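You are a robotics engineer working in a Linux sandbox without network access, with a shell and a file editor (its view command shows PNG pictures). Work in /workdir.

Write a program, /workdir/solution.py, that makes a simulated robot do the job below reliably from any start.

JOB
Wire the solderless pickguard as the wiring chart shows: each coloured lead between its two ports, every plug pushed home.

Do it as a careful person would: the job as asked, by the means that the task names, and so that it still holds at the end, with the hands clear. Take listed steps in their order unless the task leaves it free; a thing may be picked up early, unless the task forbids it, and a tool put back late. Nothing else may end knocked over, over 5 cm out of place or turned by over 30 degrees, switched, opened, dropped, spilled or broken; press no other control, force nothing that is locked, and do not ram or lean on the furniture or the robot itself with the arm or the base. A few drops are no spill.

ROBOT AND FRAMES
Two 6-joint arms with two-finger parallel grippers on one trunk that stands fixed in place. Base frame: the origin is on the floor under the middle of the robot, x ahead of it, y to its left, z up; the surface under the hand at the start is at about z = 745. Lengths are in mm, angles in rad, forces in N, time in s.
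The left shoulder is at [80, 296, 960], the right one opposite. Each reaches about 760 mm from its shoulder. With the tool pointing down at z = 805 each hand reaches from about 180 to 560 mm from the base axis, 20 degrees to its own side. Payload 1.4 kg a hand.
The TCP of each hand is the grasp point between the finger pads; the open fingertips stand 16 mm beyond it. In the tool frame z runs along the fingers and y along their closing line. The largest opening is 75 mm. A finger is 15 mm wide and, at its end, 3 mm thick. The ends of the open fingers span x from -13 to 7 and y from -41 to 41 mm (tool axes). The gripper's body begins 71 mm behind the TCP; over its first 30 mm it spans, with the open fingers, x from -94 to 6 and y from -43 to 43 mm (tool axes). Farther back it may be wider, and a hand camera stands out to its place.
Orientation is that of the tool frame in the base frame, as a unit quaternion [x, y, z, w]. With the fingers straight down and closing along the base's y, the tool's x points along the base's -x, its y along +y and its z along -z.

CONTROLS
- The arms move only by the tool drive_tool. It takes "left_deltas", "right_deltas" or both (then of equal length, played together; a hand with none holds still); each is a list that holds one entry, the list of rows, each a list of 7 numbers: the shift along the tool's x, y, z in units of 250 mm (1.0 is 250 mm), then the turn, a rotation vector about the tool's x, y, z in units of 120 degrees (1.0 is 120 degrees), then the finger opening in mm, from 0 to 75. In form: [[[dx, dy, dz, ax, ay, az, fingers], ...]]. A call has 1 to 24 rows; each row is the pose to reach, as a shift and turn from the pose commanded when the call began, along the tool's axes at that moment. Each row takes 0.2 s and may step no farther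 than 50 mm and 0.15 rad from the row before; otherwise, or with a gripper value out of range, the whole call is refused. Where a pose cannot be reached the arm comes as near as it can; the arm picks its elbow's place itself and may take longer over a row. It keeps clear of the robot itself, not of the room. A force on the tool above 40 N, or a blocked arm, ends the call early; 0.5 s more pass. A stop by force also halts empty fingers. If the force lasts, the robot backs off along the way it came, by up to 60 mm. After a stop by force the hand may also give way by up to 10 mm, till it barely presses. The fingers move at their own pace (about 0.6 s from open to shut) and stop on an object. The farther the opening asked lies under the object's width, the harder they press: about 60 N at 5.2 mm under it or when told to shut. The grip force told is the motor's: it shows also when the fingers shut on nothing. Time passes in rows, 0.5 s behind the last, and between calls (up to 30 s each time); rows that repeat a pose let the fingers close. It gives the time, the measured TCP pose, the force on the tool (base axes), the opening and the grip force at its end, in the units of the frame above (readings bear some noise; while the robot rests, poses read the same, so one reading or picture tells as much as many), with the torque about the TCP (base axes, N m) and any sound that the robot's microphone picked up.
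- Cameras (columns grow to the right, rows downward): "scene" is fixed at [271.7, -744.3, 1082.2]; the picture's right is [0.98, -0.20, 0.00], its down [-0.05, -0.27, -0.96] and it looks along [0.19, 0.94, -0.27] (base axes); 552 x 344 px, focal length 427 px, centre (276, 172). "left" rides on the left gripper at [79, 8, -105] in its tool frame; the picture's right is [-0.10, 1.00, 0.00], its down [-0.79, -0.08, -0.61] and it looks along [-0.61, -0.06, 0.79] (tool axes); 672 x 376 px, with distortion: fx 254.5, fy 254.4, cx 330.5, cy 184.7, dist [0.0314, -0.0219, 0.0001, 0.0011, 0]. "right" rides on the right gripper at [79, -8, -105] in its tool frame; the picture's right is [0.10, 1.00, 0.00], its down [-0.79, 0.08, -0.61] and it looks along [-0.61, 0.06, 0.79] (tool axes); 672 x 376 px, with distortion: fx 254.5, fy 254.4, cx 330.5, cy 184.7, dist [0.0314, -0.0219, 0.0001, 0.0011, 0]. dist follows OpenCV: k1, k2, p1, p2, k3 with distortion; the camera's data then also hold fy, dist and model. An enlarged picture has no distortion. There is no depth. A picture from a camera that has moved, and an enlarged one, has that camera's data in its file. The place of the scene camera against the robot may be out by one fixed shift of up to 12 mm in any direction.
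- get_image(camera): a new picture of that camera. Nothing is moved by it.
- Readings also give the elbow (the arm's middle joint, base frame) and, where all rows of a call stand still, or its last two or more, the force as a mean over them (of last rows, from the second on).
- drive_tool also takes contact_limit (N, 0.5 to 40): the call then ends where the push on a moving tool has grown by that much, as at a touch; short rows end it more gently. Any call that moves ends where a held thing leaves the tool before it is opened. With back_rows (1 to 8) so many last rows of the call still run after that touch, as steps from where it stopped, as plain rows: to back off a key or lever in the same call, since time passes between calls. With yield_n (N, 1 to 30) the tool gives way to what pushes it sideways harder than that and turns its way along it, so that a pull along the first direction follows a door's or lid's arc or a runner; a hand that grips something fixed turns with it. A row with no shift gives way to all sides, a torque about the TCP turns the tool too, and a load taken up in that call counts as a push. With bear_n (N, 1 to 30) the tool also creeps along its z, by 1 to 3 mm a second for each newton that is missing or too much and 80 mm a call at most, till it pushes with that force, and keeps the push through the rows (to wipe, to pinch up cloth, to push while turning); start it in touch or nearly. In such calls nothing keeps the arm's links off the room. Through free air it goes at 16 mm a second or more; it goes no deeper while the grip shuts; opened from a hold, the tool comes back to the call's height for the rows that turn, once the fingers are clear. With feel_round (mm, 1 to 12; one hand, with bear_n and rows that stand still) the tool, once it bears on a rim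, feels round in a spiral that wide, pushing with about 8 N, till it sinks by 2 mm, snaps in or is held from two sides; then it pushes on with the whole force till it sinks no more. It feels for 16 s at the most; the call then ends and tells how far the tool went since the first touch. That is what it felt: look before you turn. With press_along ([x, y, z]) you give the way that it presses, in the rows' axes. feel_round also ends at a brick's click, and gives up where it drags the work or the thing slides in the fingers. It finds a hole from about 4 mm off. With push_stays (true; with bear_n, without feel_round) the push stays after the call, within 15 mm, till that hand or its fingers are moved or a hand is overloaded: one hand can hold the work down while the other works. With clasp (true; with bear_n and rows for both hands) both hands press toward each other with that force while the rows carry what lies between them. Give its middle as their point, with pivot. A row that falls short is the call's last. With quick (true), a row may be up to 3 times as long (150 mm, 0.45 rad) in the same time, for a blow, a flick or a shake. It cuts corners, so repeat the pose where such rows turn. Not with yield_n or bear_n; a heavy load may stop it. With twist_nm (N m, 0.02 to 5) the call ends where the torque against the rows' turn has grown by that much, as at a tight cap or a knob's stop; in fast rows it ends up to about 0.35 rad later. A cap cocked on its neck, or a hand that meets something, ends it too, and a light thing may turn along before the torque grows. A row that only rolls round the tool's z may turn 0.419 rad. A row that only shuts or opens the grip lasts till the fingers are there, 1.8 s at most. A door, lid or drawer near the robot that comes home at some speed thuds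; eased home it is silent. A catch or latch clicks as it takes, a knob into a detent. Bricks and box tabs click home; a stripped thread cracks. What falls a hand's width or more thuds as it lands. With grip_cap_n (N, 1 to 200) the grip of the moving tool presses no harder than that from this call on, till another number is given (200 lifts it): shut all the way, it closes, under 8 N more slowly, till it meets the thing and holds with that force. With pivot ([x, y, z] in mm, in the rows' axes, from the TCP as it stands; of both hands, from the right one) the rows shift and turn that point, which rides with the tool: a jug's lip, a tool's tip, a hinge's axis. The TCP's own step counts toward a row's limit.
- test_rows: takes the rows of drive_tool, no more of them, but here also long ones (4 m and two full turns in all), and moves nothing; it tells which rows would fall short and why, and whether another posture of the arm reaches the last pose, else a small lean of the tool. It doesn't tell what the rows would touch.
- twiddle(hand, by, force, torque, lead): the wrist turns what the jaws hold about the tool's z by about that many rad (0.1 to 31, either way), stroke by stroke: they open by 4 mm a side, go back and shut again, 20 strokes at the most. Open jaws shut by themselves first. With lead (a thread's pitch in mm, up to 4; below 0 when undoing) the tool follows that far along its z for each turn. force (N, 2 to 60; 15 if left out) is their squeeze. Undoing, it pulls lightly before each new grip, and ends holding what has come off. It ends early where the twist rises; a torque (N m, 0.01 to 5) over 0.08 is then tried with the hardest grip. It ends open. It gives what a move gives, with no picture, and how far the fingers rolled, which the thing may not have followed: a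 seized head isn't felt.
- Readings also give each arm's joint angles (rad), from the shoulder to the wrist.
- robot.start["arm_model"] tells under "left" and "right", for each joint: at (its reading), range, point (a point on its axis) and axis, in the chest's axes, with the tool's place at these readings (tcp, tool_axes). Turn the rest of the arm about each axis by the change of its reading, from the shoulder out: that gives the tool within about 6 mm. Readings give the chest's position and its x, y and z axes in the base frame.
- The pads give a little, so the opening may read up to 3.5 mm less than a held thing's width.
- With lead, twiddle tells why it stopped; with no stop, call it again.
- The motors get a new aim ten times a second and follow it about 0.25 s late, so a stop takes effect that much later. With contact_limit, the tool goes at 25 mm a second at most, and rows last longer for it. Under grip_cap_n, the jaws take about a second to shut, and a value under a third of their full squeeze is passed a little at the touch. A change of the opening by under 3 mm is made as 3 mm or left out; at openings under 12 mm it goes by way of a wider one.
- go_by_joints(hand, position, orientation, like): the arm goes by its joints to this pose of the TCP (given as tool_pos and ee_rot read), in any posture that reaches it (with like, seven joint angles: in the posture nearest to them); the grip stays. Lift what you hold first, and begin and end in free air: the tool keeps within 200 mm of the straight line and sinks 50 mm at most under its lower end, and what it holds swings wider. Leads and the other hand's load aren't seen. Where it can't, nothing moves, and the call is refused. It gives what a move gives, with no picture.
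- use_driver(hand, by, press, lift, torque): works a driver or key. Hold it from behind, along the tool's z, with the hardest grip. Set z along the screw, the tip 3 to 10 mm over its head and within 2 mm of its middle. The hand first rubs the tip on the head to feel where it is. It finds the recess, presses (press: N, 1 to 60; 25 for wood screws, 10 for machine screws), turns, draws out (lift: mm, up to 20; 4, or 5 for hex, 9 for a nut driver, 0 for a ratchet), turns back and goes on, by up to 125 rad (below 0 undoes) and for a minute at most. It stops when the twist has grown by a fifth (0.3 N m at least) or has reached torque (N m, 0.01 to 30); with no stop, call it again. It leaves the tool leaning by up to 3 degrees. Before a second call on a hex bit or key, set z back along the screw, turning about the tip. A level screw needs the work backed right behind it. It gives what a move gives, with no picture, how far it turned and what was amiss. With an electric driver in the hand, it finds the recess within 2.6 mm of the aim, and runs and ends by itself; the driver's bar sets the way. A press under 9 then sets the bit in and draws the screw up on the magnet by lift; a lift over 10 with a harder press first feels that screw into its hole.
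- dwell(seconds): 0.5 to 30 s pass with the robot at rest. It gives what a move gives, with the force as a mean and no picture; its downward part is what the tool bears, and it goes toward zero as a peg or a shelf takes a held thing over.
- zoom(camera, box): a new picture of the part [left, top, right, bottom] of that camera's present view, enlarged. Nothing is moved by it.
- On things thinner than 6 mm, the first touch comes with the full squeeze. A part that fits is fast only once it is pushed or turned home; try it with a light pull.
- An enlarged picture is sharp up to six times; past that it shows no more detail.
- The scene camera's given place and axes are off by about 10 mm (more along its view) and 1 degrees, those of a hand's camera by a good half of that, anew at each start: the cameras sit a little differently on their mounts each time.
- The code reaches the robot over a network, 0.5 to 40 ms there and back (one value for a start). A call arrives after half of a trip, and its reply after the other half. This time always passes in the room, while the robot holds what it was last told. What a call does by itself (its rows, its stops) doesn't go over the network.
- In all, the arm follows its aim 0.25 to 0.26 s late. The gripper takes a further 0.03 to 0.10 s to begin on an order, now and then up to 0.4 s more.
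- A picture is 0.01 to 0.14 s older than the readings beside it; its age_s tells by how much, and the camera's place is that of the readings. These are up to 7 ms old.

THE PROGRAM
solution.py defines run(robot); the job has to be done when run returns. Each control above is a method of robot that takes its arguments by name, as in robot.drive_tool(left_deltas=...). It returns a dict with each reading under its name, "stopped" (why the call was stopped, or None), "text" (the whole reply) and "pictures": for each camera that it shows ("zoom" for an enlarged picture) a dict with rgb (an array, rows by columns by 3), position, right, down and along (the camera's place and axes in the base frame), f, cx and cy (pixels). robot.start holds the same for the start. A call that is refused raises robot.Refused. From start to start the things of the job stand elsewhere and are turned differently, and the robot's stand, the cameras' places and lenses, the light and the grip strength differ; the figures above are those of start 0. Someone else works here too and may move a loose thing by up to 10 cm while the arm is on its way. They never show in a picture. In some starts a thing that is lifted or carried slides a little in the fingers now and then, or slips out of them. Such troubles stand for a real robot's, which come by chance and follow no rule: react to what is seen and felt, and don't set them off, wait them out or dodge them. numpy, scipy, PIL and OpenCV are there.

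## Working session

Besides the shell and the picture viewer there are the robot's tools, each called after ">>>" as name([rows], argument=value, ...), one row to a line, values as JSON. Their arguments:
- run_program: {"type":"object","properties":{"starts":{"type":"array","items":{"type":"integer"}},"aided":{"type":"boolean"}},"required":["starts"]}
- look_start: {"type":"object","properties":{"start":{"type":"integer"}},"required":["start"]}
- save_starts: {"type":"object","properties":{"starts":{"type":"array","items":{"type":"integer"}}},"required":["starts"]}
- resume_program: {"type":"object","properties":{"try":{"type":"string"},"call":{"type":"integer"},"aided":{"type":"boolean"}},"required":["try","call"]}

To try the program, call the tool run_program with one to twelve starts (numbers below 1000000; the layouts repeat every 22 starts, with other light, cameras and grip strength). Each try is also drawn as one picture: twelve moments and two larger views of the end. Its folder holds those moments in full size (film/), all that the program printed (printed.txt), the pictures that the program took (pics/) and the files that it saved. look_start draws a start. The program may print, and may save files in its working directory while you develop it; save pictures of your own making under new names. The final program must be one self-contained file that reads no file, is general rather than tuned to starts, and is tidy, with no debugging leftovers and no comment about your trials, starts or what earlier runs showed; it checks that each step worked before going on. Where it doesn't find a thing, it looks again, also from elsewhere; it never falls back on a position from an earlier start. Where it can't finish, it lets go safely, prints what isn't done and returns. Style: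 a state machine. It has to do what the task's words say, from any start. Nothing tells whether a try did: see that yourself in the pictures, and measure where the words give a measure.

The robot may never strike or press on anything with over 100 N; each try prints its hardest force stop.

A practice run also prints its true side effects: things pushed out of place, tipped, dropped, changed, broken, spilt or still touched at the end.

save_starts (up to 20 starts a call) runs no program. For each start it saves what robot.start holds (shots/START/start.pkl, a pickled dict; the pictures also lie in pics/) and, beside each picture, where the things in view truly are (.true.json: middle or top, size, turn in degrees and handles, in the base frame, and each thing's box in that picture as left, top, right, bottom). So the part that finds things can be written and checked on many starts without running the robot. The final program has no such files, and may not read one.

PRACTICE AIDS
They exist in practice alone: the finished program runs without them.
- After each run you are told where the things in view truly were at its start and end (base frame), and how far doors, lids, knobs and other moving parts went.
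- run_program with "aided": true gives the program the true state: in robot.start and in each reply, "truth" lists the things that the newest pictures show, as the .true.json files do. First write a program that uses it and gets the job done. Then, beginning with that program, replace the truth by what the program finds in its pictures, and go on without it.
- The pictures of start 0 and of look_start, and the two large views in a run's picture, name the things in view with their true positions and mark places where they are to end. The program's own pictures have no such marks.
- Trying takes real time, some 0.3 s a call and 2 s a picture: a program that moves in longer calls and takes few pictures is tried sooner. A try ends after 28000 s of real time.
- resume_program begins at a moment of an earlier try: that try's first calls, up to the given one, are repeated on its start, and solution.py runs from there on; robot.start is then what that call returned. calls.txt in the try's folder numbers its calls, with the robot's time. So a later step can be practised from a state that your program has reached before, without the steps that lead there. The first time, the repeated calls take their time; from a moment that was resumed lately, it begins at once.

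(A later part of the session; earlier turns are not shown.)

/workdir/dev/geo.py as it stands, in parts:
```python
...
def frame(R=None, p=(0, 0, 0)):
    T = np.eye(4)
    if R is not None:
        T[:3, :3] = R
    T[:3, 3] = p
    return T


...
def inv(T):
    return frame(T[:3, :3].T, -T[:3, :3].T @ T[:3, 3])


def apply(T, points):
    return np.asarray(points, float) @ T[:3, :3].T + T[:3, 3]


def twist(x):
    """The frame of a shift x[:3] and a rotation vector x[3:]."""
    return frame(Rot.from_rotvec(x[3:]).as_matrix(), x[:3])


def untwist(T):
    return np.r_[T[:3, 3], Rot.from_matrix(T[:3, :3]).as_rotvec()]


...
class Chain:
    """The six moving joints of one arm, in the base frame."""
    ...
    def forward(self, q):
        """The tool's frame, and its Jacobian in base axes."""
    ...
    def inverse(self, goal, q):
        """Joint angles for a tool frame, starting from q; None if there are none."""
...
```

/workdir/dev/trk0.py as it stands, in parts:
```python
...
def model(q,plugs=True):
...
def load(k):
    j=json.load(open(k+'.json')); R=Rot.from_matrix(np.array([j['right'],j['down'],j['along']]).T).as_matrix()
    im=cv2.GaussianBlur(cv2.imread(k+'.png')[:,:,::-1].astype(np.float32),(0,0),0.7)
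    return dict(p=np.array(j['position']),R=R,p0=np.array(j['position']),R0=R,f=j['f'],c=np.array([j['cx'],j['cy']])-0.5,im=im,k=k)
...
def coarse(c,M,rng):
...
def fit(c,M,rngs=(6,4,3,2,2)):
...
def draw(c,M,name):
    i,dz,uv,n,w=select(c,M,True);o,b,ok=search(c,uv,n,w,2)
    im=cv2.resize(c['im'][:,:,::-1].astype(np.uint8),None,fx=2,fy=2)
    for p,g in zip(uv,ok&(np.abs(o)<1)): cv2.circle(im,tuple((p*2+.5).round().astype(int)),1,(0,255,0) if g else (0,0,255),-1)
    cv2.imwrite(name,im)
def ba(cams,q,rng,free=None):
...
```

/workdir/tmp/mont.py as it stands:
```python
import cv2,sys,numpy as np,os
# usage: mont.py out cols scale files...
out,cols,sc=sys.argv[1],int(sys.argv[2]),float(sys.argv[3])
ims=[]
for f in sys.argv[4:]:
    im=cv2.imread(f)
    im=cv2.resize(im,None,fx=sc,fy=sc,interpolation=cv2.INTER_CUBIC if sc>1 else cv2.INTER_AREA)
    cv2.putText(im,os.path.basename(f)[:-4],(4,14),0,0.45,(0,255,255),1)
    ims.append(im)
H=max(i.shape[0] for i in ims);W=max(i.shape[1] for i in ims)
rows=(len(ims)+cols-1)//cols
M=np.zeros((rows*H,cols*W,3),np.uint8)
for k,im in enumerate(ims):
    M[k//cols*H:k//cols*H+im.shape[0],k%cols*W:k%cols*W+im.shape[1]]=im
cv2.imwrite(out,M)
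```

```bash
cd /workdir; cat runs/006_start0/printed.txt; P=runs/006_start0/pics; python3 tmp/mont.py tmp/a.png 3 1 $(ls $P/*zoom.png | tail -7); cat > dev/an1.py <<'EOF'
import sys,pickle;sys.path.insert(0,'dev')
from geo import *
np.set_printoptions(precision=2,suppress=True,linewidth=200)
s,log=pickle.load(open('runs/006_start0/log.pkl','rb'))
ch=Chain(s['arm_model']['right'],s)
for k,e in enumerate(log):
    if e[0]=='move' and e[1]=='right' and k<135:
        r=e[3];q=np.array(r['right_joint angles'])[ch.used];T=frame(Rot.from_quat(r['right_ee_rot']).as_matrix(),r['right_tool_pos'])
        qc=ch.inverse(e[2],q)
        if k<32 and k%4: continue
        print(k,e[2][:3,3],T[:3,3]-e[2][:3,3],'fk',(ch.forward(q)[0]-T)[:3,3],'dq',((q-qc)*1000).round(0),'F',r['right_wrist_force'])
EOF
python3 dev/an1.py
```

```text
32 [361.5 -40.  830. ] [ 0.4  0.5 -0.5] fk [-0.12 -0.55  0.11] dq [ 0.  5. -6.  5.  2.  1.] F [-0.5, 0.0, 0.6]
33 [362.25 -40.   830.  ] [-0.15  0.2  -0.3 ] fk [-0.32 -0.25 -0.09] dq [ 1.  2. -2.  3.  2.  2.] F [-1.2, 0.1, 0.0]
34 [363. -40. 830.] [-0.9  0.3 -0.3] fk [-0.32 -0.35 -0.09] dq [ 2. -0.  2.  1.  2.  3.] F [-0.2, -0.8, -0.4]
35 [363.75 -40.   830.  ] [-1.05  0.2   0.1 ] fk [ 0.12 -0.46 -0.09] dq [ 1. -2.  4. -0.  2.  4.] F [0.1, -0.1, -0.5]
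36 [364.5 -40.  830. ] [ 0.1 -0.   0.3] fk [-0.17 -0.14 -0.04] dq [ 1. -3.  3. -2.  2.  3.] F [-1.1, -0.8, -0.4]
37 [365.25 -40.   830.  ] [ 0.35 -0.4   1.  ] fk [ 0.14 -0.35 -0.33] dq [-1. -5.  5. -4.  2.  2.] F [-1.7, -1.2, -0.6]
38 [366. -40. 830.] [ 0.1 -0.1  0.7] fk [ 0.09 -0.32  0.09] dq [-0. -5.  5. -3.  2.  3.] F [-1.9, -1.1, 0.0]
39 [365.25 -40.   830.  ] [0.65 0.1  0.7 ] fk [0.15 0.38 0.02] dq [ 1. -3.  1. -4.  2.  2.] F [0.6, 0.7, -0.3]
40 [364.5 -40.  830. ] [-0.4 -0.3 -0.1] fk [0.33 0.08 0.36] dq [ 1. -3.  3. -2.  2.  1.] F [1.6, 0.5, 0.0]
41 [363.75 -40.   830.  ] [ 0.35 -0.3  -0.1 ] fk [0.33 0.08 0.36] dq [-1. -0. -1. -0.  2. -0.] F [0.6, 0.5, 0.6]
42 [363. -40. 830.] [-0.3 -0.9 -1.3] fk [-0.17 -0.74 -0.08] dq [-2.  2.  3.  0.  2. -1.] F [1.2, 1.2, 0.0]
43 [362.25 -40.   830.  ] [ 0.45 -0.9  -1.3 ] fk [-0.68 -0.14 -0.08] dq [-1.  4. -1.  2.  2. -2.] F [1.9, 0.0, -1.4]
44 [361.5 -40.  830. ] [-0.8 -1.3 -1.3] fk [-0.2   0.2   0.13] dq [ 0. -0.  6. -2.  2. -1.] F [1.4, 0.7, -1.6]
45 [360.75 -40.   830.  ] [-0.05 -1.3  -1.2 ] fk [-0.2   0.12  0.03] dq [-1.  2.  2. -0.  2. -4.] F [1.3, 1.5, -0.4]
46 [360. -40. 830.] [ 0.6 -1.3 -1.2] fk [-0.1   0.12  0.03] dq [-2.  4. -2.  1.  2. -5.] F [1.0, 0.6, -0.5]
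47 [359.25 -40.   830.  ] [-0.85 -0.8  -1.3 ] fk [ 0.1  -0.32  0.2 ] dq [ 0.  2.  1.  2.  2. -4.] F [1.8, 1.2, -0.3]
48 [358.5 -40.  830. ] [-1.2 -0.2 -0.6] fk [ 0.21 -0.6   0.02] dq [ 1.  2.  0.  4.  2. -3.] F [1.2, 0.8, -0.7]
49 [357.75 -40.   830.  ] [-0.55 -0.1  -0.7 ] fk [ 0.31 -0.7   0.12] dq [ 0.  4. -4.  5.  2. -4.] F [1.3, 1.1, 0.3]
50 [357. -40. 830.] [-0.8 -1.  -0.5] fk [-0.28 -0.02 -0.15] dq [ 1.  1.  1.  3.  2. -5.] F [0.9, 1.2, -0.2]
51 [356.25 -40.   830.  ] [-0.15 -1.   -0.5 ] fk [-0.18  0.06 -0.15] dq [-0.  3. -3.  5.  2. -5.] F [1.1, 0.9, -0.4]
52 [355.5 -40.  830. ] [-0.6 -1.6 -0.4] fk [-0.15 -0.23  0.08] dq [-1. -0.  3.  3.  2. -6.] F [1.9, 0.3, -0.6]
53 [354.75 -40.   830.  ] [-1.35 -1.7  -0.6 ] fk [ 0.   -0.62  0.19] dq [-1. -3.  8.  1.  2. -6.] F [0.8, 0.4, -0.2]
54 [354. -40. 830.] [-1.6 -0.7 -0.8] fk [-0.04 -0.28  0.43] dq [ 2. -3.  7. -1.  2. -3.] F [1.2, 0.6, -0.8]
55 [360. -40. 830.] [-1.3 -0.  -0.1] fk [ 0.18 -0.53 -0.12] dq [  1. -10.  17. -13.   2.   4.] F [-2.0, -1.2, -0.2]
56 [360.   -39.25 830.  ] [-1.3  -0.35  0.2 ] fk [0.39 0.23 0.74] dq [  2. -14.  18. -14.   2.   2.] F [-2.8, -1.0, 0.1]
57 [360.  -38.5 830. ] [-0.5 -0.8 -0.1] fk [-0.56 -0.19 -0.26] dq [  1. -11.  20. -15.   2.   1.] F [-1.1, -1.7, 0.7]
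59 [360.   -37.75 830.  ] [-0.4  -0.35 -0.5 ] fk [-0.3  -0.12  0.29] dq [  1. -10.  17. -15.   2.  -0.] F [-0.7, -0.9, 0.2]
60 [360. -37. 830.] [-0.1  0.2 -0.1] fk [ 0.04 -0.34  0.14] dq [  1.  -8.  12. -12.   2.   0.] F [-1.9, -0.6, -0.1]
62 [360.   -36.25 830.  ] [0.6  0.45 0.3 ] fk [-0.1  -0.91  0.19] dq [-1. -7.  8. -8.  2. -1.] F [-1.8, -1.3, 0.2]
63 [360.  -35.5 830. ] [0.8 0.5 0.4] fk [-0.07 -0.52 -0.14] dq [ 0. -4.  5. -7.  2. -3.] F [-2.2, -1.4, 0.1]
65 [360.   -34.75 830.  ] [1.   0.35 0.7 ] fk [-0.04  0.06  0.78] dq [ 1. -5.  1. -4.  2. -4.] F [-2.2, -1.3, -0.3]
66 [360. -34. 830.] [ 1.1 -0.3  0.7] fk [0.24 0.25 0.71] dq [-1. -7.  4. -7.  2. -5.] F [-1.9, -1.3, 0.1]
68 [360.   -34.75 830.  ] [0.4  0.65 0.4 ] fk [ 0.22 -0.46 -0.16] dq [ 1. -3.  3. -6.  2. -3.] F [-1.0, -0.7, 0.0]
69 [360.  -35.5 830. ] [0.2 0.6 0.2] fk [-0.41 -0.3  -0.01] dq [ 2. -3.  4. -4.  2. -2.] F [0.6, -0.2, 0.5]
71 [360.   -36.25 830.  ] [ 0.3   0.95 -0.1 ] fk [ 0.02 -0.54  0.29] dq [ 1. -2.  1. -3.  2. -1.] F [-0.2, -0.1, -0.1]
72 [360. -37. 830.] [ 0.3  0.8 -0.2] fk [ 0.29 -0.44  0.19] dq [ 1.  0. -1. -2.  2.  0.] F [0.2, 0.3, 0.2]
74 [360.   -37.75 830.  ] [ 0.3   1.45 -0.2 ] fk [ 0.29 -0.34  0.19] dq [ 2.  2. -4. -1.  2.  2.] F [1.0, 1.0, -0.1]
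75 [360.  -38.5 830. ] [-0.9  0.4 -1.2] fk [-0.11 -0.26 -0.32] dq [ 3.  3.  2. -1.  2.  3.] F [2.7, 1.4, -0.4]
77 [360.   -39.25 830.  ] [-1.    0.05 -0.5 ] fk [ 0.03 -0.13  0.16] dq [2. 0. 1. 2. 2. 4.] F [2.6, 2.0, -0.1]
78 [360. -40. 830.] [-0.6 -0.1 -1. ] fk [0.01 0.06 0.18] dq [1. 2. 0. 1. 2. 6.] F [1.0, 1.9, -0.4]
80 [360.   -40.75 830.  ] [-1.   -0.25 -1.3 ] fk [0.28 0.28 0.6 ] dq [2. 2. 0. 2. 2. 5.] F [1.6, 2.5, 0.1]
81 [360.  -41.5 830. ] [-1.7 -0.4 -1.6] fk [-0.3   0.21  0.08] dq [ 3.  1.  6. -1.  2.  7.] F [-0.1, 0.1, -0.1]
83 [360.   -42.25 830.  ] [-1.5  -0.55 -1.3 ] fk [ 0.54 -0.16  0.6 ] dq [ 0. -2.  6. -2.  2.  6.] F [1.7, 2.2, 0.0]
84 [360. -43. 830.] [-1.  -1.  -1.3] fk [ 0.05 -0.56  0.14] dq [-1. -1.  7. -2.  2.  4.] F [2.3, 1.4, 0.2]
86 [360.   -43.75 830.  ] [-0.5  -1.35 -1.5 ] fk [-0.47 -0.63 -0.06] dq [-2.  1.  6. -0.  2.  2.] F [1.9, 1.5, -0.4]
87 [360.  -44.5 830. ] [-0.5 -0.6 -1.5] fk [-0.47 -0.63 -0.06] dq [-0.  2.  3.  1.  2.  3.] F [2.2, 1.3, -0.6]
89 [360.   -45.25 830.  ] [-1.1  -0.45 -1.1 ] fk [-0.54 -0.52 -0.51] dq [ 1. -0.  7. -2.  2.  5.] F [1.4, 1.2, -0.5]
90 [360. -46. 830.] [-1.1 -0.8 -1.4] fk [-0.09 -0.11  0.34] dq [ 0. -0.  6. -1.  2.  5.] F [-0.1, 0.6, -0.9]
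92 [360. -40. 830.] [ 1.7 -0.5  0.2] fk [-0.03  0.19  0.74] dq [-2. -5.  3. -7.  2. -5.] F [-1.5, -1.4, 0.1]
94 [360.   -40.   830.75] [ 1.5  -0.2  -0.35] fk [-0.36 -0.5   0.13] dq [-2. -4.  6. -9.  2. -5.] F [-0.2, -0.2, 0.1]
95 [360.  -40.  831.5] [ 0.6 -1.  -1.1] fk [ 0.34 -0.85 -0.24] dq [ -4.  -3.  10. -11.   2.  -5.] F [0.3, -1.1, 0.6]
96 [360.   -40.   832.25] [ 0.6  -0.9  -1.65] fk [ 0.35  0.05 -0.04] dq [ -2.  -2.   9. -13.   2.  -5.] F [-0.2, 1.1, -0.5]
97 [360. -40. 833.] [ 0.2 -1.3 -2.1] fk [ 0.7  -0.57  0.55] dq [ -4.  -3.  11. -11.   2.  -5.] F [0.5, -0.1, -1.1]
98 [360.   -40.   833.75] [ 0.1  -1.4  -0.95] fk [ 0.02 -0.07 -0.12] dq [ -2.  -5.  12. -11.   2.  -5.] F [1.5, 0.5, -0.9]
99 [360.  -40.  834.5] [-0.1 -1.2 -1.3] fk [-0.03 -0.46  0.03] dq [-2. -4. 11. -9.  2. -5.] F [-0.2, -0.7, -0.8]
100 [360.   -40.   835.25] [-0.5  -1.   -1.55] fk [-0.2  -0.1   0.04] dq [ 0. -3. 11. -9.  2. -5.] F [0.7, -0.8, -0.4]
101 [360. -40. 836.] [ 0.3 -0.9 -1. ] fk [ 0.57 -0.01  0.29] dq [-2. -2.  5. -7.  2. -5.] F [-0.6, 0.0, -1.4]
102 [360.   -40.   835.25] [ 0.1  -1.4  -0.75] fk [-0.27 -0.29 -0.02] dq [-2. -3.  8. -5.  2. -5.] F [0.4, 0.3, -0.5]
103 [360.  -40.  834.5] [-0.5 -1.3 -0.4] fk [-0.71 -0.19 -0.02] dq [ 0. -4.  8. -2.  2. -5.] F [1.9, 0.9, 0.4]
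104 [360.   -40.   833.75] [-0.4  -1.5   0.35] fk [-0.29 -0.58 -0.02] dq [-2. -5.  7.  0.  2. -5.] F [0.8, -0.3, 0.0]
105 [360. -40. 833.] [-0.2 -1.5  0.7] fk [ 0.28 -0.01  0.24] dq [-2. -6.  6. -1.  2. -5.] F [0.2, 0.6, 0.0]
106 [360.   -40.   832.25] [-1.3  -1.7   0.35] fk [ 0.13 -0.75 -0.18] dq [-2. -7. 11. -2.  2. -5.] F [0.5, 0.6, 0.3]
107 [360.  -40.  831.5] [-1.1 -2.2  0.2] fk [ 0.1  -0.12 -0.06] dq [-2. -8. 13. -5.  2. -5.] F [0.4, 0.2, -0.2]
108 [360.   -40.   830.75] [-1.6  -1.3   0.35] fk [ 0.09 -0.33  0.54] dq [ 0. -9. 11. -2.  2. -3.] F [0.0, 0.1, 0.6]
109 [360. -40. 830.] [-1.6 -1.3  1.1] fk [ 0.09 -0.33  0.54] dq [  0. -10.  10.   0.   2.  -3.] F [0.5, 0.5, -0.1]
110 [360.   -40.   829.25] [-0.8  -1.6   1.35] fk [-0.16 -0.6  -0.25] dq [-2. -9. 11. -1.  2. -3.] F [-1.1, -0.8, 0.9]
111 [360.  -40.  828.5] [-1.  -0.6  1.7] fk [ 0.47 -0.29  0.58] dq [ 0. -9.  5.  1.  2. -3.] F [-1.5, -1.7, 0.0]
112 [360.   -40.   827.75] [-0.5  -0.5   2.15] fk [ 0.02 -0.35  0.37] dq [  0. -10.   6.   0.   2.  -3.] F [-0.4, -0.7, 0.5]
113 [360. -40. 827.] [-0.2 -0.7  1.1] fk [-0.14 -0.04 -0.22] dq [ 0. -5.  5. -1.  2. -3.] F [-1.1, -0.5, 0.3]
114 [360.   -40.   826.25] [-0.1  -1.    1.15] fk [0.04 0.47 0.04] dq [ 0. -5.  4. -1.  2. -3.] F [-0.5, -0.5, 0.3]
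115 [360.  -40.  825.5] [ 0.1 -1.1  1.1] fk [-0.13 -0.4  -0.07] dq [-2. -6.  6. -1.  2. -3.] F [0.3, 0.3, 0.9]
116 [360.   -40.   824.75] [ 0.2  -1.    0.95] fk [-0.06 -0.37  0.01] dq [-2. -5.  5. -1.  2. -3.] F [0.3, -0.8, 0.8]
117 [360. -40. 824.] [-0.3 -0.6  0.7] fk [ 0.09 -0.04  0.19] dq [ 0. -5.  4. -1.  2. -3.] F [-0.7, -1.1, 0.5]
118 [360. -40. 830.] [-0.7  0.5 -2. ] fk [ 0.14 -0.82 -0.07] dq [ 1.  2.  5. -6.  2. -1.] F [0.8, 0.1, -0.3]
119 [361.89 -41.98 831.92] [-1.09  0.88 -1.72] fk [-0.17 -0.42 -0.23] dq [  1.  12. -10.  10.  -5.  -3.] F [1.7, 0.9, -0.1]
120 [360. -40. 830.] [ 0.1  0.5 -0.5] fk [-0.08 -0.11  0.41] dq [ 0. -5.  8. -9.  0.  7.] F [-2.2, -1.9, 0.9]
122 [379.56 -25.79 827.89] [-1.56 -0.51 -2.09] fk [ 0.35 -0.02  0.21] dq [ 1.  0.  7. -4.  2.  6.] F [1.4, 0.3, 0.2]
123 [360. -40. 830.] [ 0.9  0.8 -3.3] fk [ 0.04 -0.41  0.36] dq [ -2.   4.   5. -14.  -4.  -5.] F [-1.6, -1.3, 0.0]
125 [325.12 -43.28 826.26] [ 0.08 -1.12 -3.96] fk [0.14 0.17 0.66] dq [-2.  7.  3. -7. -0. -5.] F [1.2, 0.2, 0.0]
126 [360. -40. 830.] [-0.4  0.4 -1.4] fk [-0.08 -0.47 -0.48] dq [-2.  2.  5. -6. -5.  4.] F [-2.7, -1.2, 0.4]
128 [366.17 -24.36 829.61] [ 0.73 -0.54 -0.81] fk [-0.33 -0.48  0.05] dq [-4. -2.  6. -7. -6. -9.] F [-2.5, -2.0, 0.7]
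129 [360. -40. 830.] [-0.4 -1.6 -2.2] fk [-0.23 -0.12 -0.28] dq [-2. -1. 12. -9.  3.  7.] F [1.9, 1.1, 0.4]
131 [373.55 -38.59 827.77] [ 0.15 -1.21 -2.17] fk [ 0.25 -0.59  0.1 ] dq [-2.  3.  3. -3.  6.  1.] F [1.2, 2.5, -0.2]
132 [360. -40. 830.] [ 0.9 -0.   0. ] fk [-0.28 -0.35  0.3 ] dq [-4. -5.  7. -9. -7. -8.] F [-3.1, -2.6, 0.8]
134 [344.86 -43.14 829.52] [ 1.74  1.04 -1.12] fk [-0.15 -0.45 -0.14] dq [ -3.   7.  -6.  -3.  -6. -10.] F [1.2, 1.1, -0.8]
```

View /workdir/tmp/a.png

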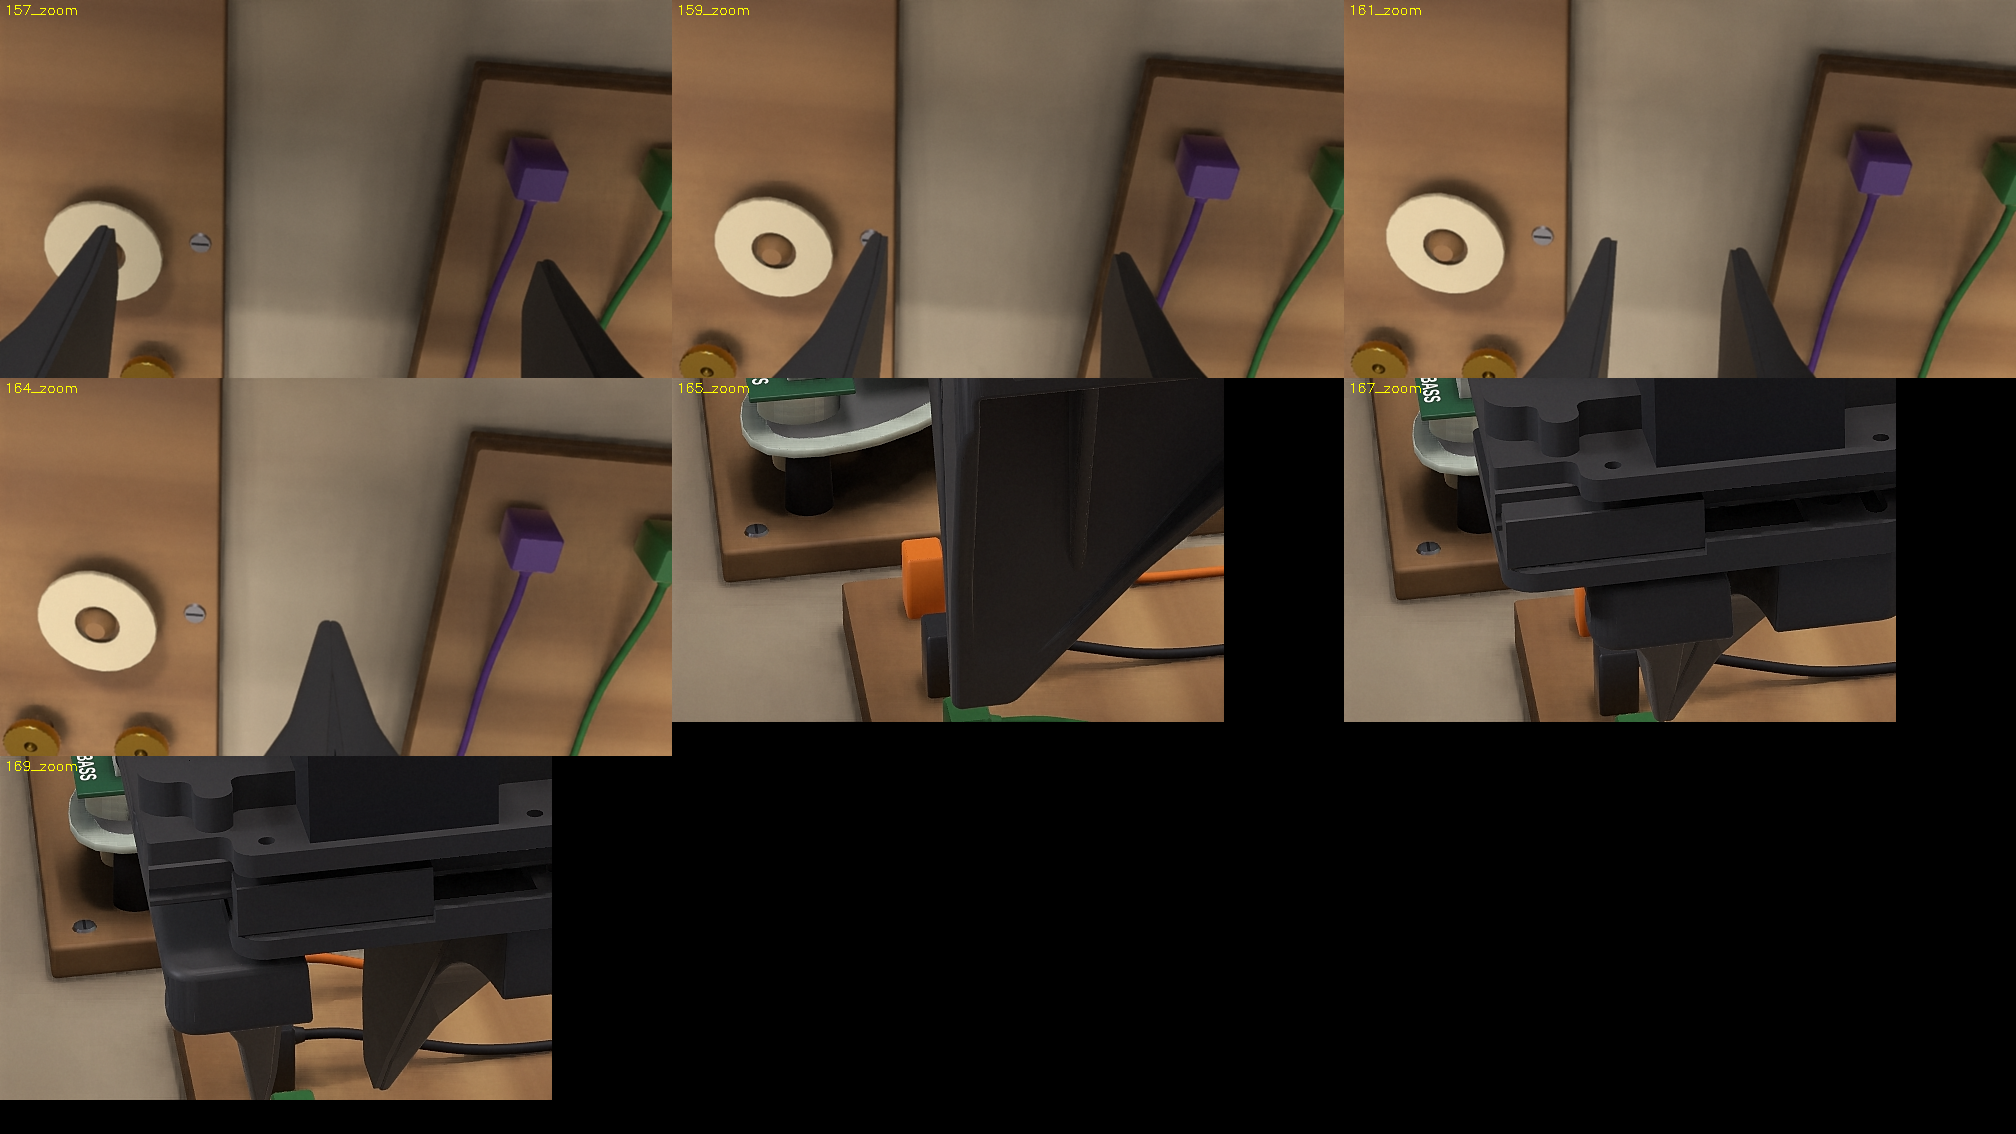

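```bash
cd /workdir; cat > dev/ba3.py <<'EOF'
import sys;sys.path.insert(0,'dev')
from trk0 import *
import trk0
q,cs=pickle.load(open('dev/ba2.pkl','rb'));M=model(q);cams=[]
for o in cs:
    c=load(o['k']);c['p'],c['R']=o['p'],o['R'];r=fit(c,M,(3,2))
    if r[0]>.45*r[1]:cams.append(c)
for k in sorted(glob.glob('runs/006_start*/pics/*zoom.png'))[:15]:
    c=load(k[:-4]);coarse(c,M,c['f']*.06);r=fit(c,M,(8,6,6,4,4,3,2,2));print(k[-24:],r)
    if r[0]>0.45*r[1]:cams.append(c)
for rng in (6,5,4,4,3,3,2,2,2): e=ba(cams,q,rng)
print(e,{k:round(float(v),2) for k,v in q.items()})
pickle.dump((q,[{k:v for k,v in c.items() if k!='im'} for c in cams]),open('dev/ba3.pkl','wb'))
M=model(q)
for j in (-2,-5,-9,-13): draw(cams[j],M,f'tmp/d{-j:02d}.png')
EOF
rm tmp/d*.png; python3 dev/ba3.py; python3 tmp/mont.py tmp/a.png 2 0.75 tmp/d*.png; python3 - <<'EOF'
import pickle,numpy as np
from scipy.spatial.transform import Rotation as Rot
np.set_printoptions(precision=1,suppress=True,linewidth=200)
for i in range(20):
    d=pickle.load(open(f'shots/{i}/start.pkl','rb'));o=[]
    for h in('left','right'):
        p=d['pictures'][h];R=Rot.from_quat(d[h+'_ee_rot']).inv()
        o.append(f"{R.apply(p['position']-d[h+'_tool_pos'])} {R.apply(p['along'])*100} {R.apply(p['right'])*100} f {p['f']} {p['cx']} {p['cy']} {p['rgb'].shape[:2]}")
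    print(i,*o)
EOF
```

```text
start0/pics/003_zoom.png (np.int64(772), 1128, np.float64(0.24139300078610687))
start0/pics/005_zoom.png (np.int64(950), 1247, np.float64(0.25259965239834725))
start0/pics/008_zoom.png (np.int64(944), 1342, np.float64(0.20821657816989125))
start0/pics/010_zoom.png (np.int64(928), 1371, np.float64(0.21050431787313495))
start0/pics/012_zoom.png (np.int64(1104), 1221, np.float64(0.18304468287125186))
start0/pics/014_zoom.png (np.int64(1090), 1234, np.float64(0.2187199266942494))
start0/pics/016_zoom.png (np.int64(280), 362, np.float64(0.20785776757608077))
start0/pics/019_zoom.png (np.int64(696), 1278, np.float64(0.22898875107348357))
start0/pics/021_zoom.png (np.int64(976), 1322, np.float64(0.25835878979250604))
start0/pics/023_zoom.png (np.int64(908), 1124, np.float64(0.2233282519617164))
start0/pics/026_zoom.png (np.int64(397), 467, np.float64(0.14489156082835533))
start0/pics/028_zoom.png (np.int64(814), 1057, np.float64(0.18415763647568012))
start0/pics/030_zoom.png (np.int64(989), 1211, np.float64(0.28883134607945216))
start0/pics/033_zoom.png (np.int64(387), 468, np.float64(0.2040113853392974))
start0/pics/035_zoom.png (np.int64(891), 1258, np.float64(0.2542172243974795))
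0.1528520843150148 {'Nx': 383.16, 'Ny': 144.07, 'Nz': 796.29, 'Mx': 383.16, 'My': 116.08, 'Mz': 796.29, 'Bx': 383.16, 'By': 88.07, 'Bz': 796.3, 'OUTx': 383.16, 'OUTy': 60.08, 'OUTz': 796.32, 'NECKx': 440.18, 'NECKy': 135.07, 'NECKz': 796.3, 'MIDDLEx': 440.21, 'MIDDLEy': 77.06, 'MIDDLEz': 796.28, 'BRIDGEx': 440.23, 'BRIDGEy': 19.06, 'BRIDGEz': 796.3, 'VINx': 400.15, 'VINy': 21.09, 'VINz': 796.35, 'VOUTx': 400.16, 'VOUTy': -6.91, 'VOUTz': 796.36, 'TONEx': 367.15, 'TONEy': 7.1, 'TONEz': 796.35, 'TINx': 363.13, 'TINy': -35.91, 'TINz': 796.34, 'TOUTx': 363.13, 'TOUTy': -63.92, 'TOUTz': 796.36, 'BASSx': 319.09, 'BASSy': -77.91, 'BASSz': 796.35, 'SIGx': 442.23, 'SIGy': -60.9, 'SIGz': 796.35, 'V9x': 442.22, 'V9y': -88.92, 'V9z': 796.39, 'BATx': 484.19, 'BATy': -74.92, 'BATz': 796.41, 'hx': 2.71, 'hy': 4.04, 'rx': 3.3, 'ry': 4.8, 'px': 7.18, 'py': 8.23, 'zpcb': 785.71, 'zpu': 785.56, 'zbat': 785.15, 'zbase': 749.09, 'zrack': 752.57, 'plx': 4.91, 'ply': 5.73, 'pur': 9.98, 'pux0': 430.88, 'pux1': 493.33, 'selx0': 352.13, 'selx1': 394.12, 'sely0': 47.15, 'sely1': 157.03, 'volx0': 341.09, 'volx1': 409.12, 'voly0': -19.82, 'voly1': 34.01, 'trex0': 334.08, 'trex1': 374.08, 'trey0': -75.85, 'trey1': -24.02, 'basx0': 300.2, 'basx1': 330.0, 'basy0': -94.79, 'basy1': -61.05, 'jacx0': 411.29, 'jacx1': 453.21, 'jacy0': -101.85, 'jacy1': -47.96, 'batx0': 472.0, 'batx1': 536.56, 'baty0': -91.49, 'baty1': -58.32, 'basex0': 290.18, 'basex1': 542.05, 'basey0': -114.86, 'basey1': 204.99, 'rlx0': 319.82, 'rlx1': 520.3, 'rly0': 233.05, 'rly1': 381.06, 'rrx0': 319.93, 'rrx1': 520.24, 'rry0': -291.18, 'rry1': -142.92}
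0 [  79.4    8.1 -104.8] [-60.9  -6.1  79.1] [-9.9 99.5 -0. ] f 254.5 330.5 184.7 (376, 672) [  79.3   -7.  -104.5] [-60.9   6.   79.1] [ 9.5 99.5 -0.2] f 254.5 330.5 184.7 (376, 672)
1 [  79.3    7.7 -104.8] [-60.9  -6.   79.1] [-9.7 99.5  0.1] f 254.5 330.5 184.7 (376, 672) [  78.9   -6.8 -104.3] [-60.9   5.9  79.1] [ 9.8 99.5  0.2] f 254.5 330.5 184.7 (376, 672)
2 [  79.1    7.9 -104.9] [-61.   -5.9  79. ] [-9.7 99.5 -0.1] f 254.5 330.5 184.7 (376, 672) [  79.8   -8.1 -104.3] [-60.9   6.   79.1] [ 9.7 99.5 -0. ] f 254.5 330.5 184.7 (376, 672)
3 [  79.4    7.5 -104.5] [-61.1  -6.   78.9] [-9.6 99.5  0.1] f 254.5 330.5 184.7 (376, 672) [  79.7   -8.9 -104.4] [-61.1   6.   79. ] [ 9.8 99.5 -0. ] f 254.5 330.5 184.7 (376, 672)
4 [  79.2    7.6 -104.9] [-60.7  -5.7  79.2] [-9.4 99.6 -0. ] f 254.5 330.5 184.7 (376, 672) [  79.3   -8.4 -104.9] [-60.8   6.   79.2] [ 9.8 99.5  0. ] f 254.5 330.5 184.7 (376, 672)
5 [  79.     7.7 -105.1] [-61.   -5.9  79. ] [-9.7 99.5 -0.1] f 254.5 330.5 184.7 (376, 672) [  78.9   -8.1 -104.4] [-61.   6.  79.] [ 9.7 99.5 -0.1] f 254.5 330.5 184.7 (376, 672)
6 [  79.3    7.8 -104.9] [-60.9  -6.   79.1] [-9.7 99.5  0.1] f 254.5 330.5 184.7 (376, 672) [  78.2   -8.  -104.5] [-60.8   5.9  79.1] [ 9.6 99.5 -0.1] f 254.5 330.5 184.7 (376, 672)
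7 [  79.3    7.5 -104.7] [-60.9  -5.8  79.1] [-9.7 99.5 -0.1] f 254.5 330.5 184.7 (376, 672) [  79.6   -8.8 -104.5] [-60.9   6.2  79.1] [ 9.9 99.5 -0.1] f 254.5 330.5 184.7 (376, 672)
8 [  79.2    7.7 -104.9] [-60.9  -6.   79.1] [-9.6 99.5  0.1] f 254.5 330.5 184.7 (376, 672) [  80.1   -7.5 -104.6] [-60.7   6.1  79.3] [ 9.8 99.5 -0.2] f 254.5 330.5 184.7 (376, 672)
9 [  79.3    7.6 -104.8] [-60.9  -5.8  79.1] [-9.7 99.5 -0.2] f 254.5 330.5 184.7 (376, 672) [  78.4   -8.6 -104.2] [-60.9   6.1  79.1] [ 9.8 99.5 -0.2] f 254.5 330.5 184.7 (376, 672)
10 [  79.     7.7 -104.7] [-60.9  -6.   79.1] [-9.9 99.5 -0.1] f 254.5 330.5 184.7 (376, 672) [  80.2   -7.9 -104.6] [-60.9   6.   79.1] [ 9.8 99.5  0.1] f 254.5 330.5 184.7 (376, 672)
11 [  79.1    7.7 -104.9] [-60.9  -6.   79.1] [-9.7 99.5  0.1] f 254.5 330.5 184.7 (376, 672) [  78.4   -7.4 -104.2] [-60.9   5.8  79.1] [ 9.7 99.5  0.1] f 254.5 330.5 184.7 (376, 672)
12 [  79.3    7.5 -105. ] [-61.1  -5.9  79. ] [-9.7 99.5 -0.1] f 254.5 330.5 184.7 (376, 672) [  79.9   -7.1 -104.4] [-60.9   6.   79.1] [ 9.9 99.5  0.1] f 254.5 330.5 184.7 (376, 672)
13 [ 74.8   7.3 -99.4] [-60.8  -5.8  79.2] [-9.6 99.5 -0. ] f 254.5 330.5 184.7 (376, 672) [  78.3   -7.3 -104.1] [-60.9   6.   79.1] [ 9.9 99.5 -0. ] f 254.5 330.5 184.7 (376, 672)
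14 [  79.4    8.  -104.9] [-61.   -5.7  79.1] [-9.5 99.5 -0.1] f 254.5 330.5 184.7 (376, 672) [  78.4   -8.  -104.4] [-61.    6.2  79. ] [ 9.9 99.5 -0.1] f 254.5 330.5 184.7 (376, 672)
15 [  79.3    7.8 -105. ] [-61.   -6.   79.1] [-9.7 99.5  0.1] f 254.5 330.5 184.7 (376, 672) [  78.5   -6.7 -104.3] [-61.    5.8  79.1] [ 9.6 99.5  0.1] f 254.5 330.5 184.7 (376, 672)
16 [  79.1    7.6 -104.9] [-60.9  -5.8  79.1] [-9.6 99.5 -0.1] f 254.5 330.5 184.7 (376, 672) [  79.5   -8.1 -104.3] [-60.9   5.8  79.1] [ 9.7 99.5  0.2] f 254.5 330.5 184.7 (376, 672)
17 [  79.2    7.6 -104.7] [-60.7  -5.9  79.2] [-9.7 99.5 -0.1] f 254.5 330.5 184.7 (376, 672) [  79.4   -6.9 -104.3] [-60.6   6.   79.3] [ 9.6 99.5 -0.2] f 254.5 330.5 184.7 (376, 672)
18 [  79.5    7.9 -104.7] [-60.9  -6.1  79. ] [-9.9 99.5  0.1] f 254.5 330.5 184.7 (376, 672) [  78.8   -8.  -104.7] [-60.9   5.9  79.1] [ 9.7 99.5  0.1] f 254.5 330.5 184.7 (376, 672)
19 [  78.8    7.4 -105. ] [-61.1  -5.9  79. ] [-9.7 99.5 -0. ] f 254.5 330.5 184.7 (376, 672) [  79.6   -8.2 -104.4] [-61.    5.9  79. ] [ 9.8 99.5  0.1] f 254.5 330.5 184.7 (376, 672)
```

View /workdir/tmp/a.png

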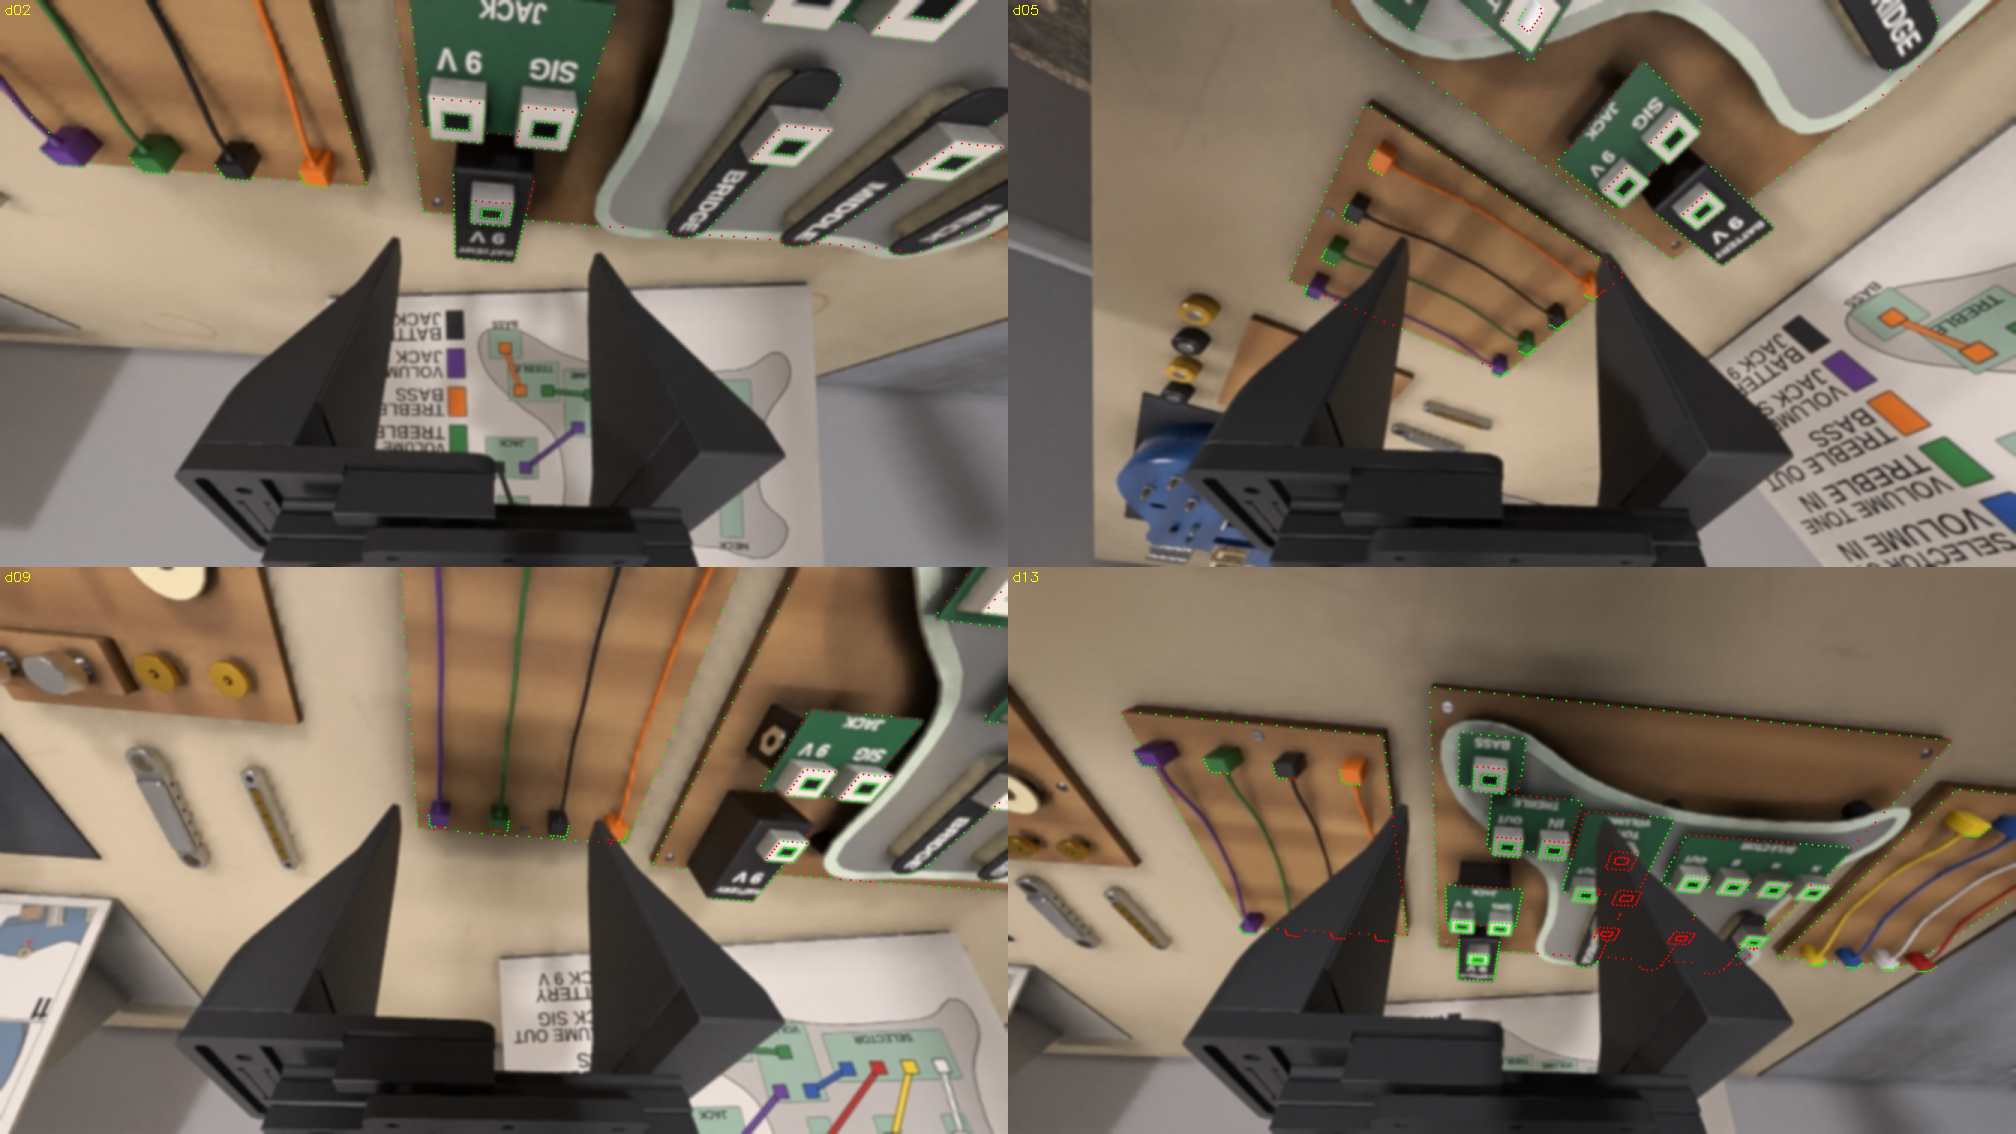

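```bash
cd /workdir; cat > dev/an2.py <<'EOF'
import sys,pickle;sys.path.insert(0,'dev')
from geo import *
import trk0,glob
from scipy.optimize import least_squares
np.set_printoptions(precision=2,suppress=True,linewidth=200)
s,log=pickle.load(open('runs/006_start0/log.pkl','rb'))
q,cs=pickle.load(open('dev/ba3.pkl','rb'));M=trk0.model(q)
ch=Chain(s['arm_model']['right'],s)
pics=[e for e in log if e[0]=='pic'];files=sorted(glob.glob('runs/006_start0/pics/*zoom.png'))
D=[];last=None
for k,(e,f) in enumerate(zip(pics,files)):
    if e[1]!='right' or k>=len(pics)-7: continue
    c=trk0.load(f[:-4]);Tr=frame(c['R0'],c['p0'])
    if k<15: o=[x for x in cs if x['k']==f[:-4]][0];c['p'],c['R']=o['p'],o['R']
    else: T=last@Tr;c['p'],c['R']=T[:3,3],T[:3,:3];trk0.coarse(c,M,10)
    r=trk0.fit(c,M,(4,3,2,2));Tt=frame(c['R'],c['p']);
    if k==14:last=Tt@inv(Tr)
    rd=e[3];Ttool=frame(Rot.from_quat(rd['right_ee_rot']).as_matrix(),rd['right_tool_pos'])
    m=inv(Ttool)@Tr
    if k==0:m0=m
    tcp=(Tt@inv(m0))[:3,3]-(Tr@inv(m0))[:3,3]
    print(k,'mount',m[:3,3],'tcp err',tcp,np.degrees(Rot.from_matrix(Tt[:3,:3]@Tr[:3,:3].T).as_rotvec()),r[0],r[1])
    D.append((ch.inverse(Tr@inv(m0),np.array(rd['right_joint angles'])[ch.used]),Tt))
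def grav(qq):
    T,J=ch.forward(qq);return J[2]/400
def res(x,sag):
    o=[]
    for qq,Tt in D[:15]:
        T=ch.forward(qq+x[:6]+(np.r_[0,x[12:15],0,0]*grav(qq) if sag else 0))[0]@m0@twist(x[6:12]);e=untwist(inv(Tt@inv(m0))@T@inv(m0));o+=list(e*[1,1,1,100,100,100])
    return np.r_[o,x[:6]*3,x[12:]*3]
for sag in(0,1):
    r=least_squares(res,np.zeros(15),args=(sag,));print(np.degrees(r.x[:6]),r.x[6:9],np.degrees(r.x[9:]));print(r.fun[:90].reshape(-1,6).std(0))
EOF
python3 dev/an2.py
```

```text
0 mount [  79.56   -7.   -104.47] tcp err [ 0.99 -2.92 -4.93] [-0.18 -1.52 -0.28] 784 1127
1 mount [  79.41   -6.87 -104.73] tcp err [ 1.49 -2.06 -5.53] [-0.07 -1.68 -0.08] 951 1249
2 mount [  79.52   -6.76 -104.5 ] tcp err [ 1.2  -1.45 -6.65] [-0.07 -1.76 -0.04] 944 1342
3 mount [  79.34   -6.96 -104.39] tcp err [ 0.76 -0.97 -8.72] [-0.07 -1.82 -0.01] 928 1371
4 mount [  79.05   -6.95 -104.5 ] tcp err [ 2.03 -1.75 -7.1 ] [-0.2  -1.69 -0.31] 1101 1221
5 mount [  79.39   -7.19 -104.3 ] tcp err [ 1.38 -2.29 -6.29] [-0.26 -1.35 -0.28] 1090 1232
6 mount [  79.48   -6.59 -104.46] tcp err [ 1.06 -2.55 -4.78] [-0.18 -1.32 -0.25] 279 362
7 mount [  78.46   -7.74 -104.44] tcp err [ 1.04 -0.49 -5.48] [-0.06 -0.92 -0.21] 702 1276
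8 mount [  78.84   -7.64 -104.46] tcp err [ 1.69  0.11 -4.33] [-0.35 -0.6  -0.2 ] 976 1322
9 mount [  79.33   -7.46 -104.45] tcp err [ 0.87 -0.45 -5.64] [-0.07 -1.53  0.04] 916 1123
10 mount [  79.76   -7.65 -104.49] tcp err [-0.98 -1.62 -5.76] [-0.88 -1.7   0.04] 397 467
11 mount [  79.19   -6.96 -104.35] tcp err [ 2.45 -0.86 -6.59] [-0.08 -1.15 -0.16] 812 1055
12 mount [  79.49   -7.07 -104.24] tcp err [ 1.74 -1.59 -3.84] [-0.08 -1.28  0.29] 1000 1211
13 mount [  79.67   -6.83 -104.47] tcp err [ 2.42 -1.6  -4.39] [-0.07 -1.31 -0.06] 388 468
14 mount [  79.39   -7.23 -104.32] tcp err [ 1.54 -1.93 -7.25] [-0.26 -1.63 -0.06] 899 1258
15 mount [  79.36   -6.84 -104.41] tcp err [ 0.91 -1.64 -7.3 ] [-0.33 -1.91  0.02] 74 121
16 mount [  79.38   -6.82 -104.47] tcp err [ 2.73 -3.   -6.74] [-0.1  -2.52 -0.18] 71 121
17 mount [  79.5    -6.86 -104.37] tcp err [ 3.01 -3.26 -6.59] [-0.02 -2.48 -0.25] 75 127
18 mount [  79.11   -6.81 -104.67] tcp err [ 2.89 -3.1  -6.94] [ 0.08 -2.16 -0.36] 77 134
19 mount [  79.6    -6.77 -104.59] tcp err [ 2.32 -2.64 -7.8 ] [-0.43 -1.63 -0.15] 71 119
20 mount [  79.61   -6.94 -104.26] tcp err [ 1.23 -1.73 -7.76] [-0.43 -1.76  0.05] 72 119
21 mount [  79.61   -7.12 -104.21] tcp err [ 0.93 -1.55 -7.75] [-0.33 -1.82  0.02] 71 115
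22 mount [  79.48   -6.94 -104.41] tcp err [ 0.74 -1.66 -7.73] [-0.34 -1.84 -0.01] 75 117
23 mount [  79.39   -6.94 -104.34] tcp err [ 0.63 -1.68 -7.68] [-0.42 -1.76  0.06] 76 117
24 mount [  79.18   -7.24 -104.61] tcp err [ 0.6  -1.43 -8.07] [-0.43 -1.86  0.04] 75 118
25 mount [  79.48   -6.94 -104.71] tcp err [ 0.78 -1.63 -7.93] [-0.42 -1.8   0.03] 74 120
26 mount [  78.98   -7.03 -104.52] tcp err [ 0.54 -1.59 -7.84] [-0.46 -1.8   0.06] 77 119
27 mount [  79.29   -6.76 -104.67] tcp err [ 2.78 -2.98 -6.72] [-0.13 -2.67 -0.17] 81 142
28 mount [  79.12   -7.12 -104.7 ] tcp err [ 1.42 -1.44 -7.29] [-0.34 -1.95  0.05] 77 122
29 mount [  79.32   -6.96 -104.6 ] tcp err [ 2.18 -2.76 -6.76] [-0.07 -2.73 -0.08] 66 118
30 mount [  79.27   -7.06 -104.11] tcp err [ 1.18 -1.21 -7.15] [-0.15 -1.9  -0.03] 70 116
31 mount [  78.94   -7.26 -104.52] tcp err [ 1.58 -3.01 -8.07] [-0.47 -1.77 -0.2 ] 75 118
32 mount [  79.34   -6.98 -104.74] tcp err [ 2.16 -2.26 -6.92] [-0.15 -2.18 -0.14] 61 130
33 mount [  79.06   -7.07 -104.3 ] tcp err [ 0.38 -1.6  -7.23] [-0.49 -1.91  0.15] 77 129
[ 0.34  0.12  0.61 -0.97  1.09 -0.  ] [-1.46 -2.96  2.08] [-0.79  0.15  0.66  0.    0.    0.  ]
[0.42 0.65 0.85 0.41 0.33 0.31]
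[ 0.34 -0.84  1.11 -0.89  1.1   0.  ] [-1.31 -3.55  3.26] [-0.62  0.13  0.62 -0.7   0.69 -1.24]
[0.47 0.64 0.82 0.33 0.23 0.32]
```

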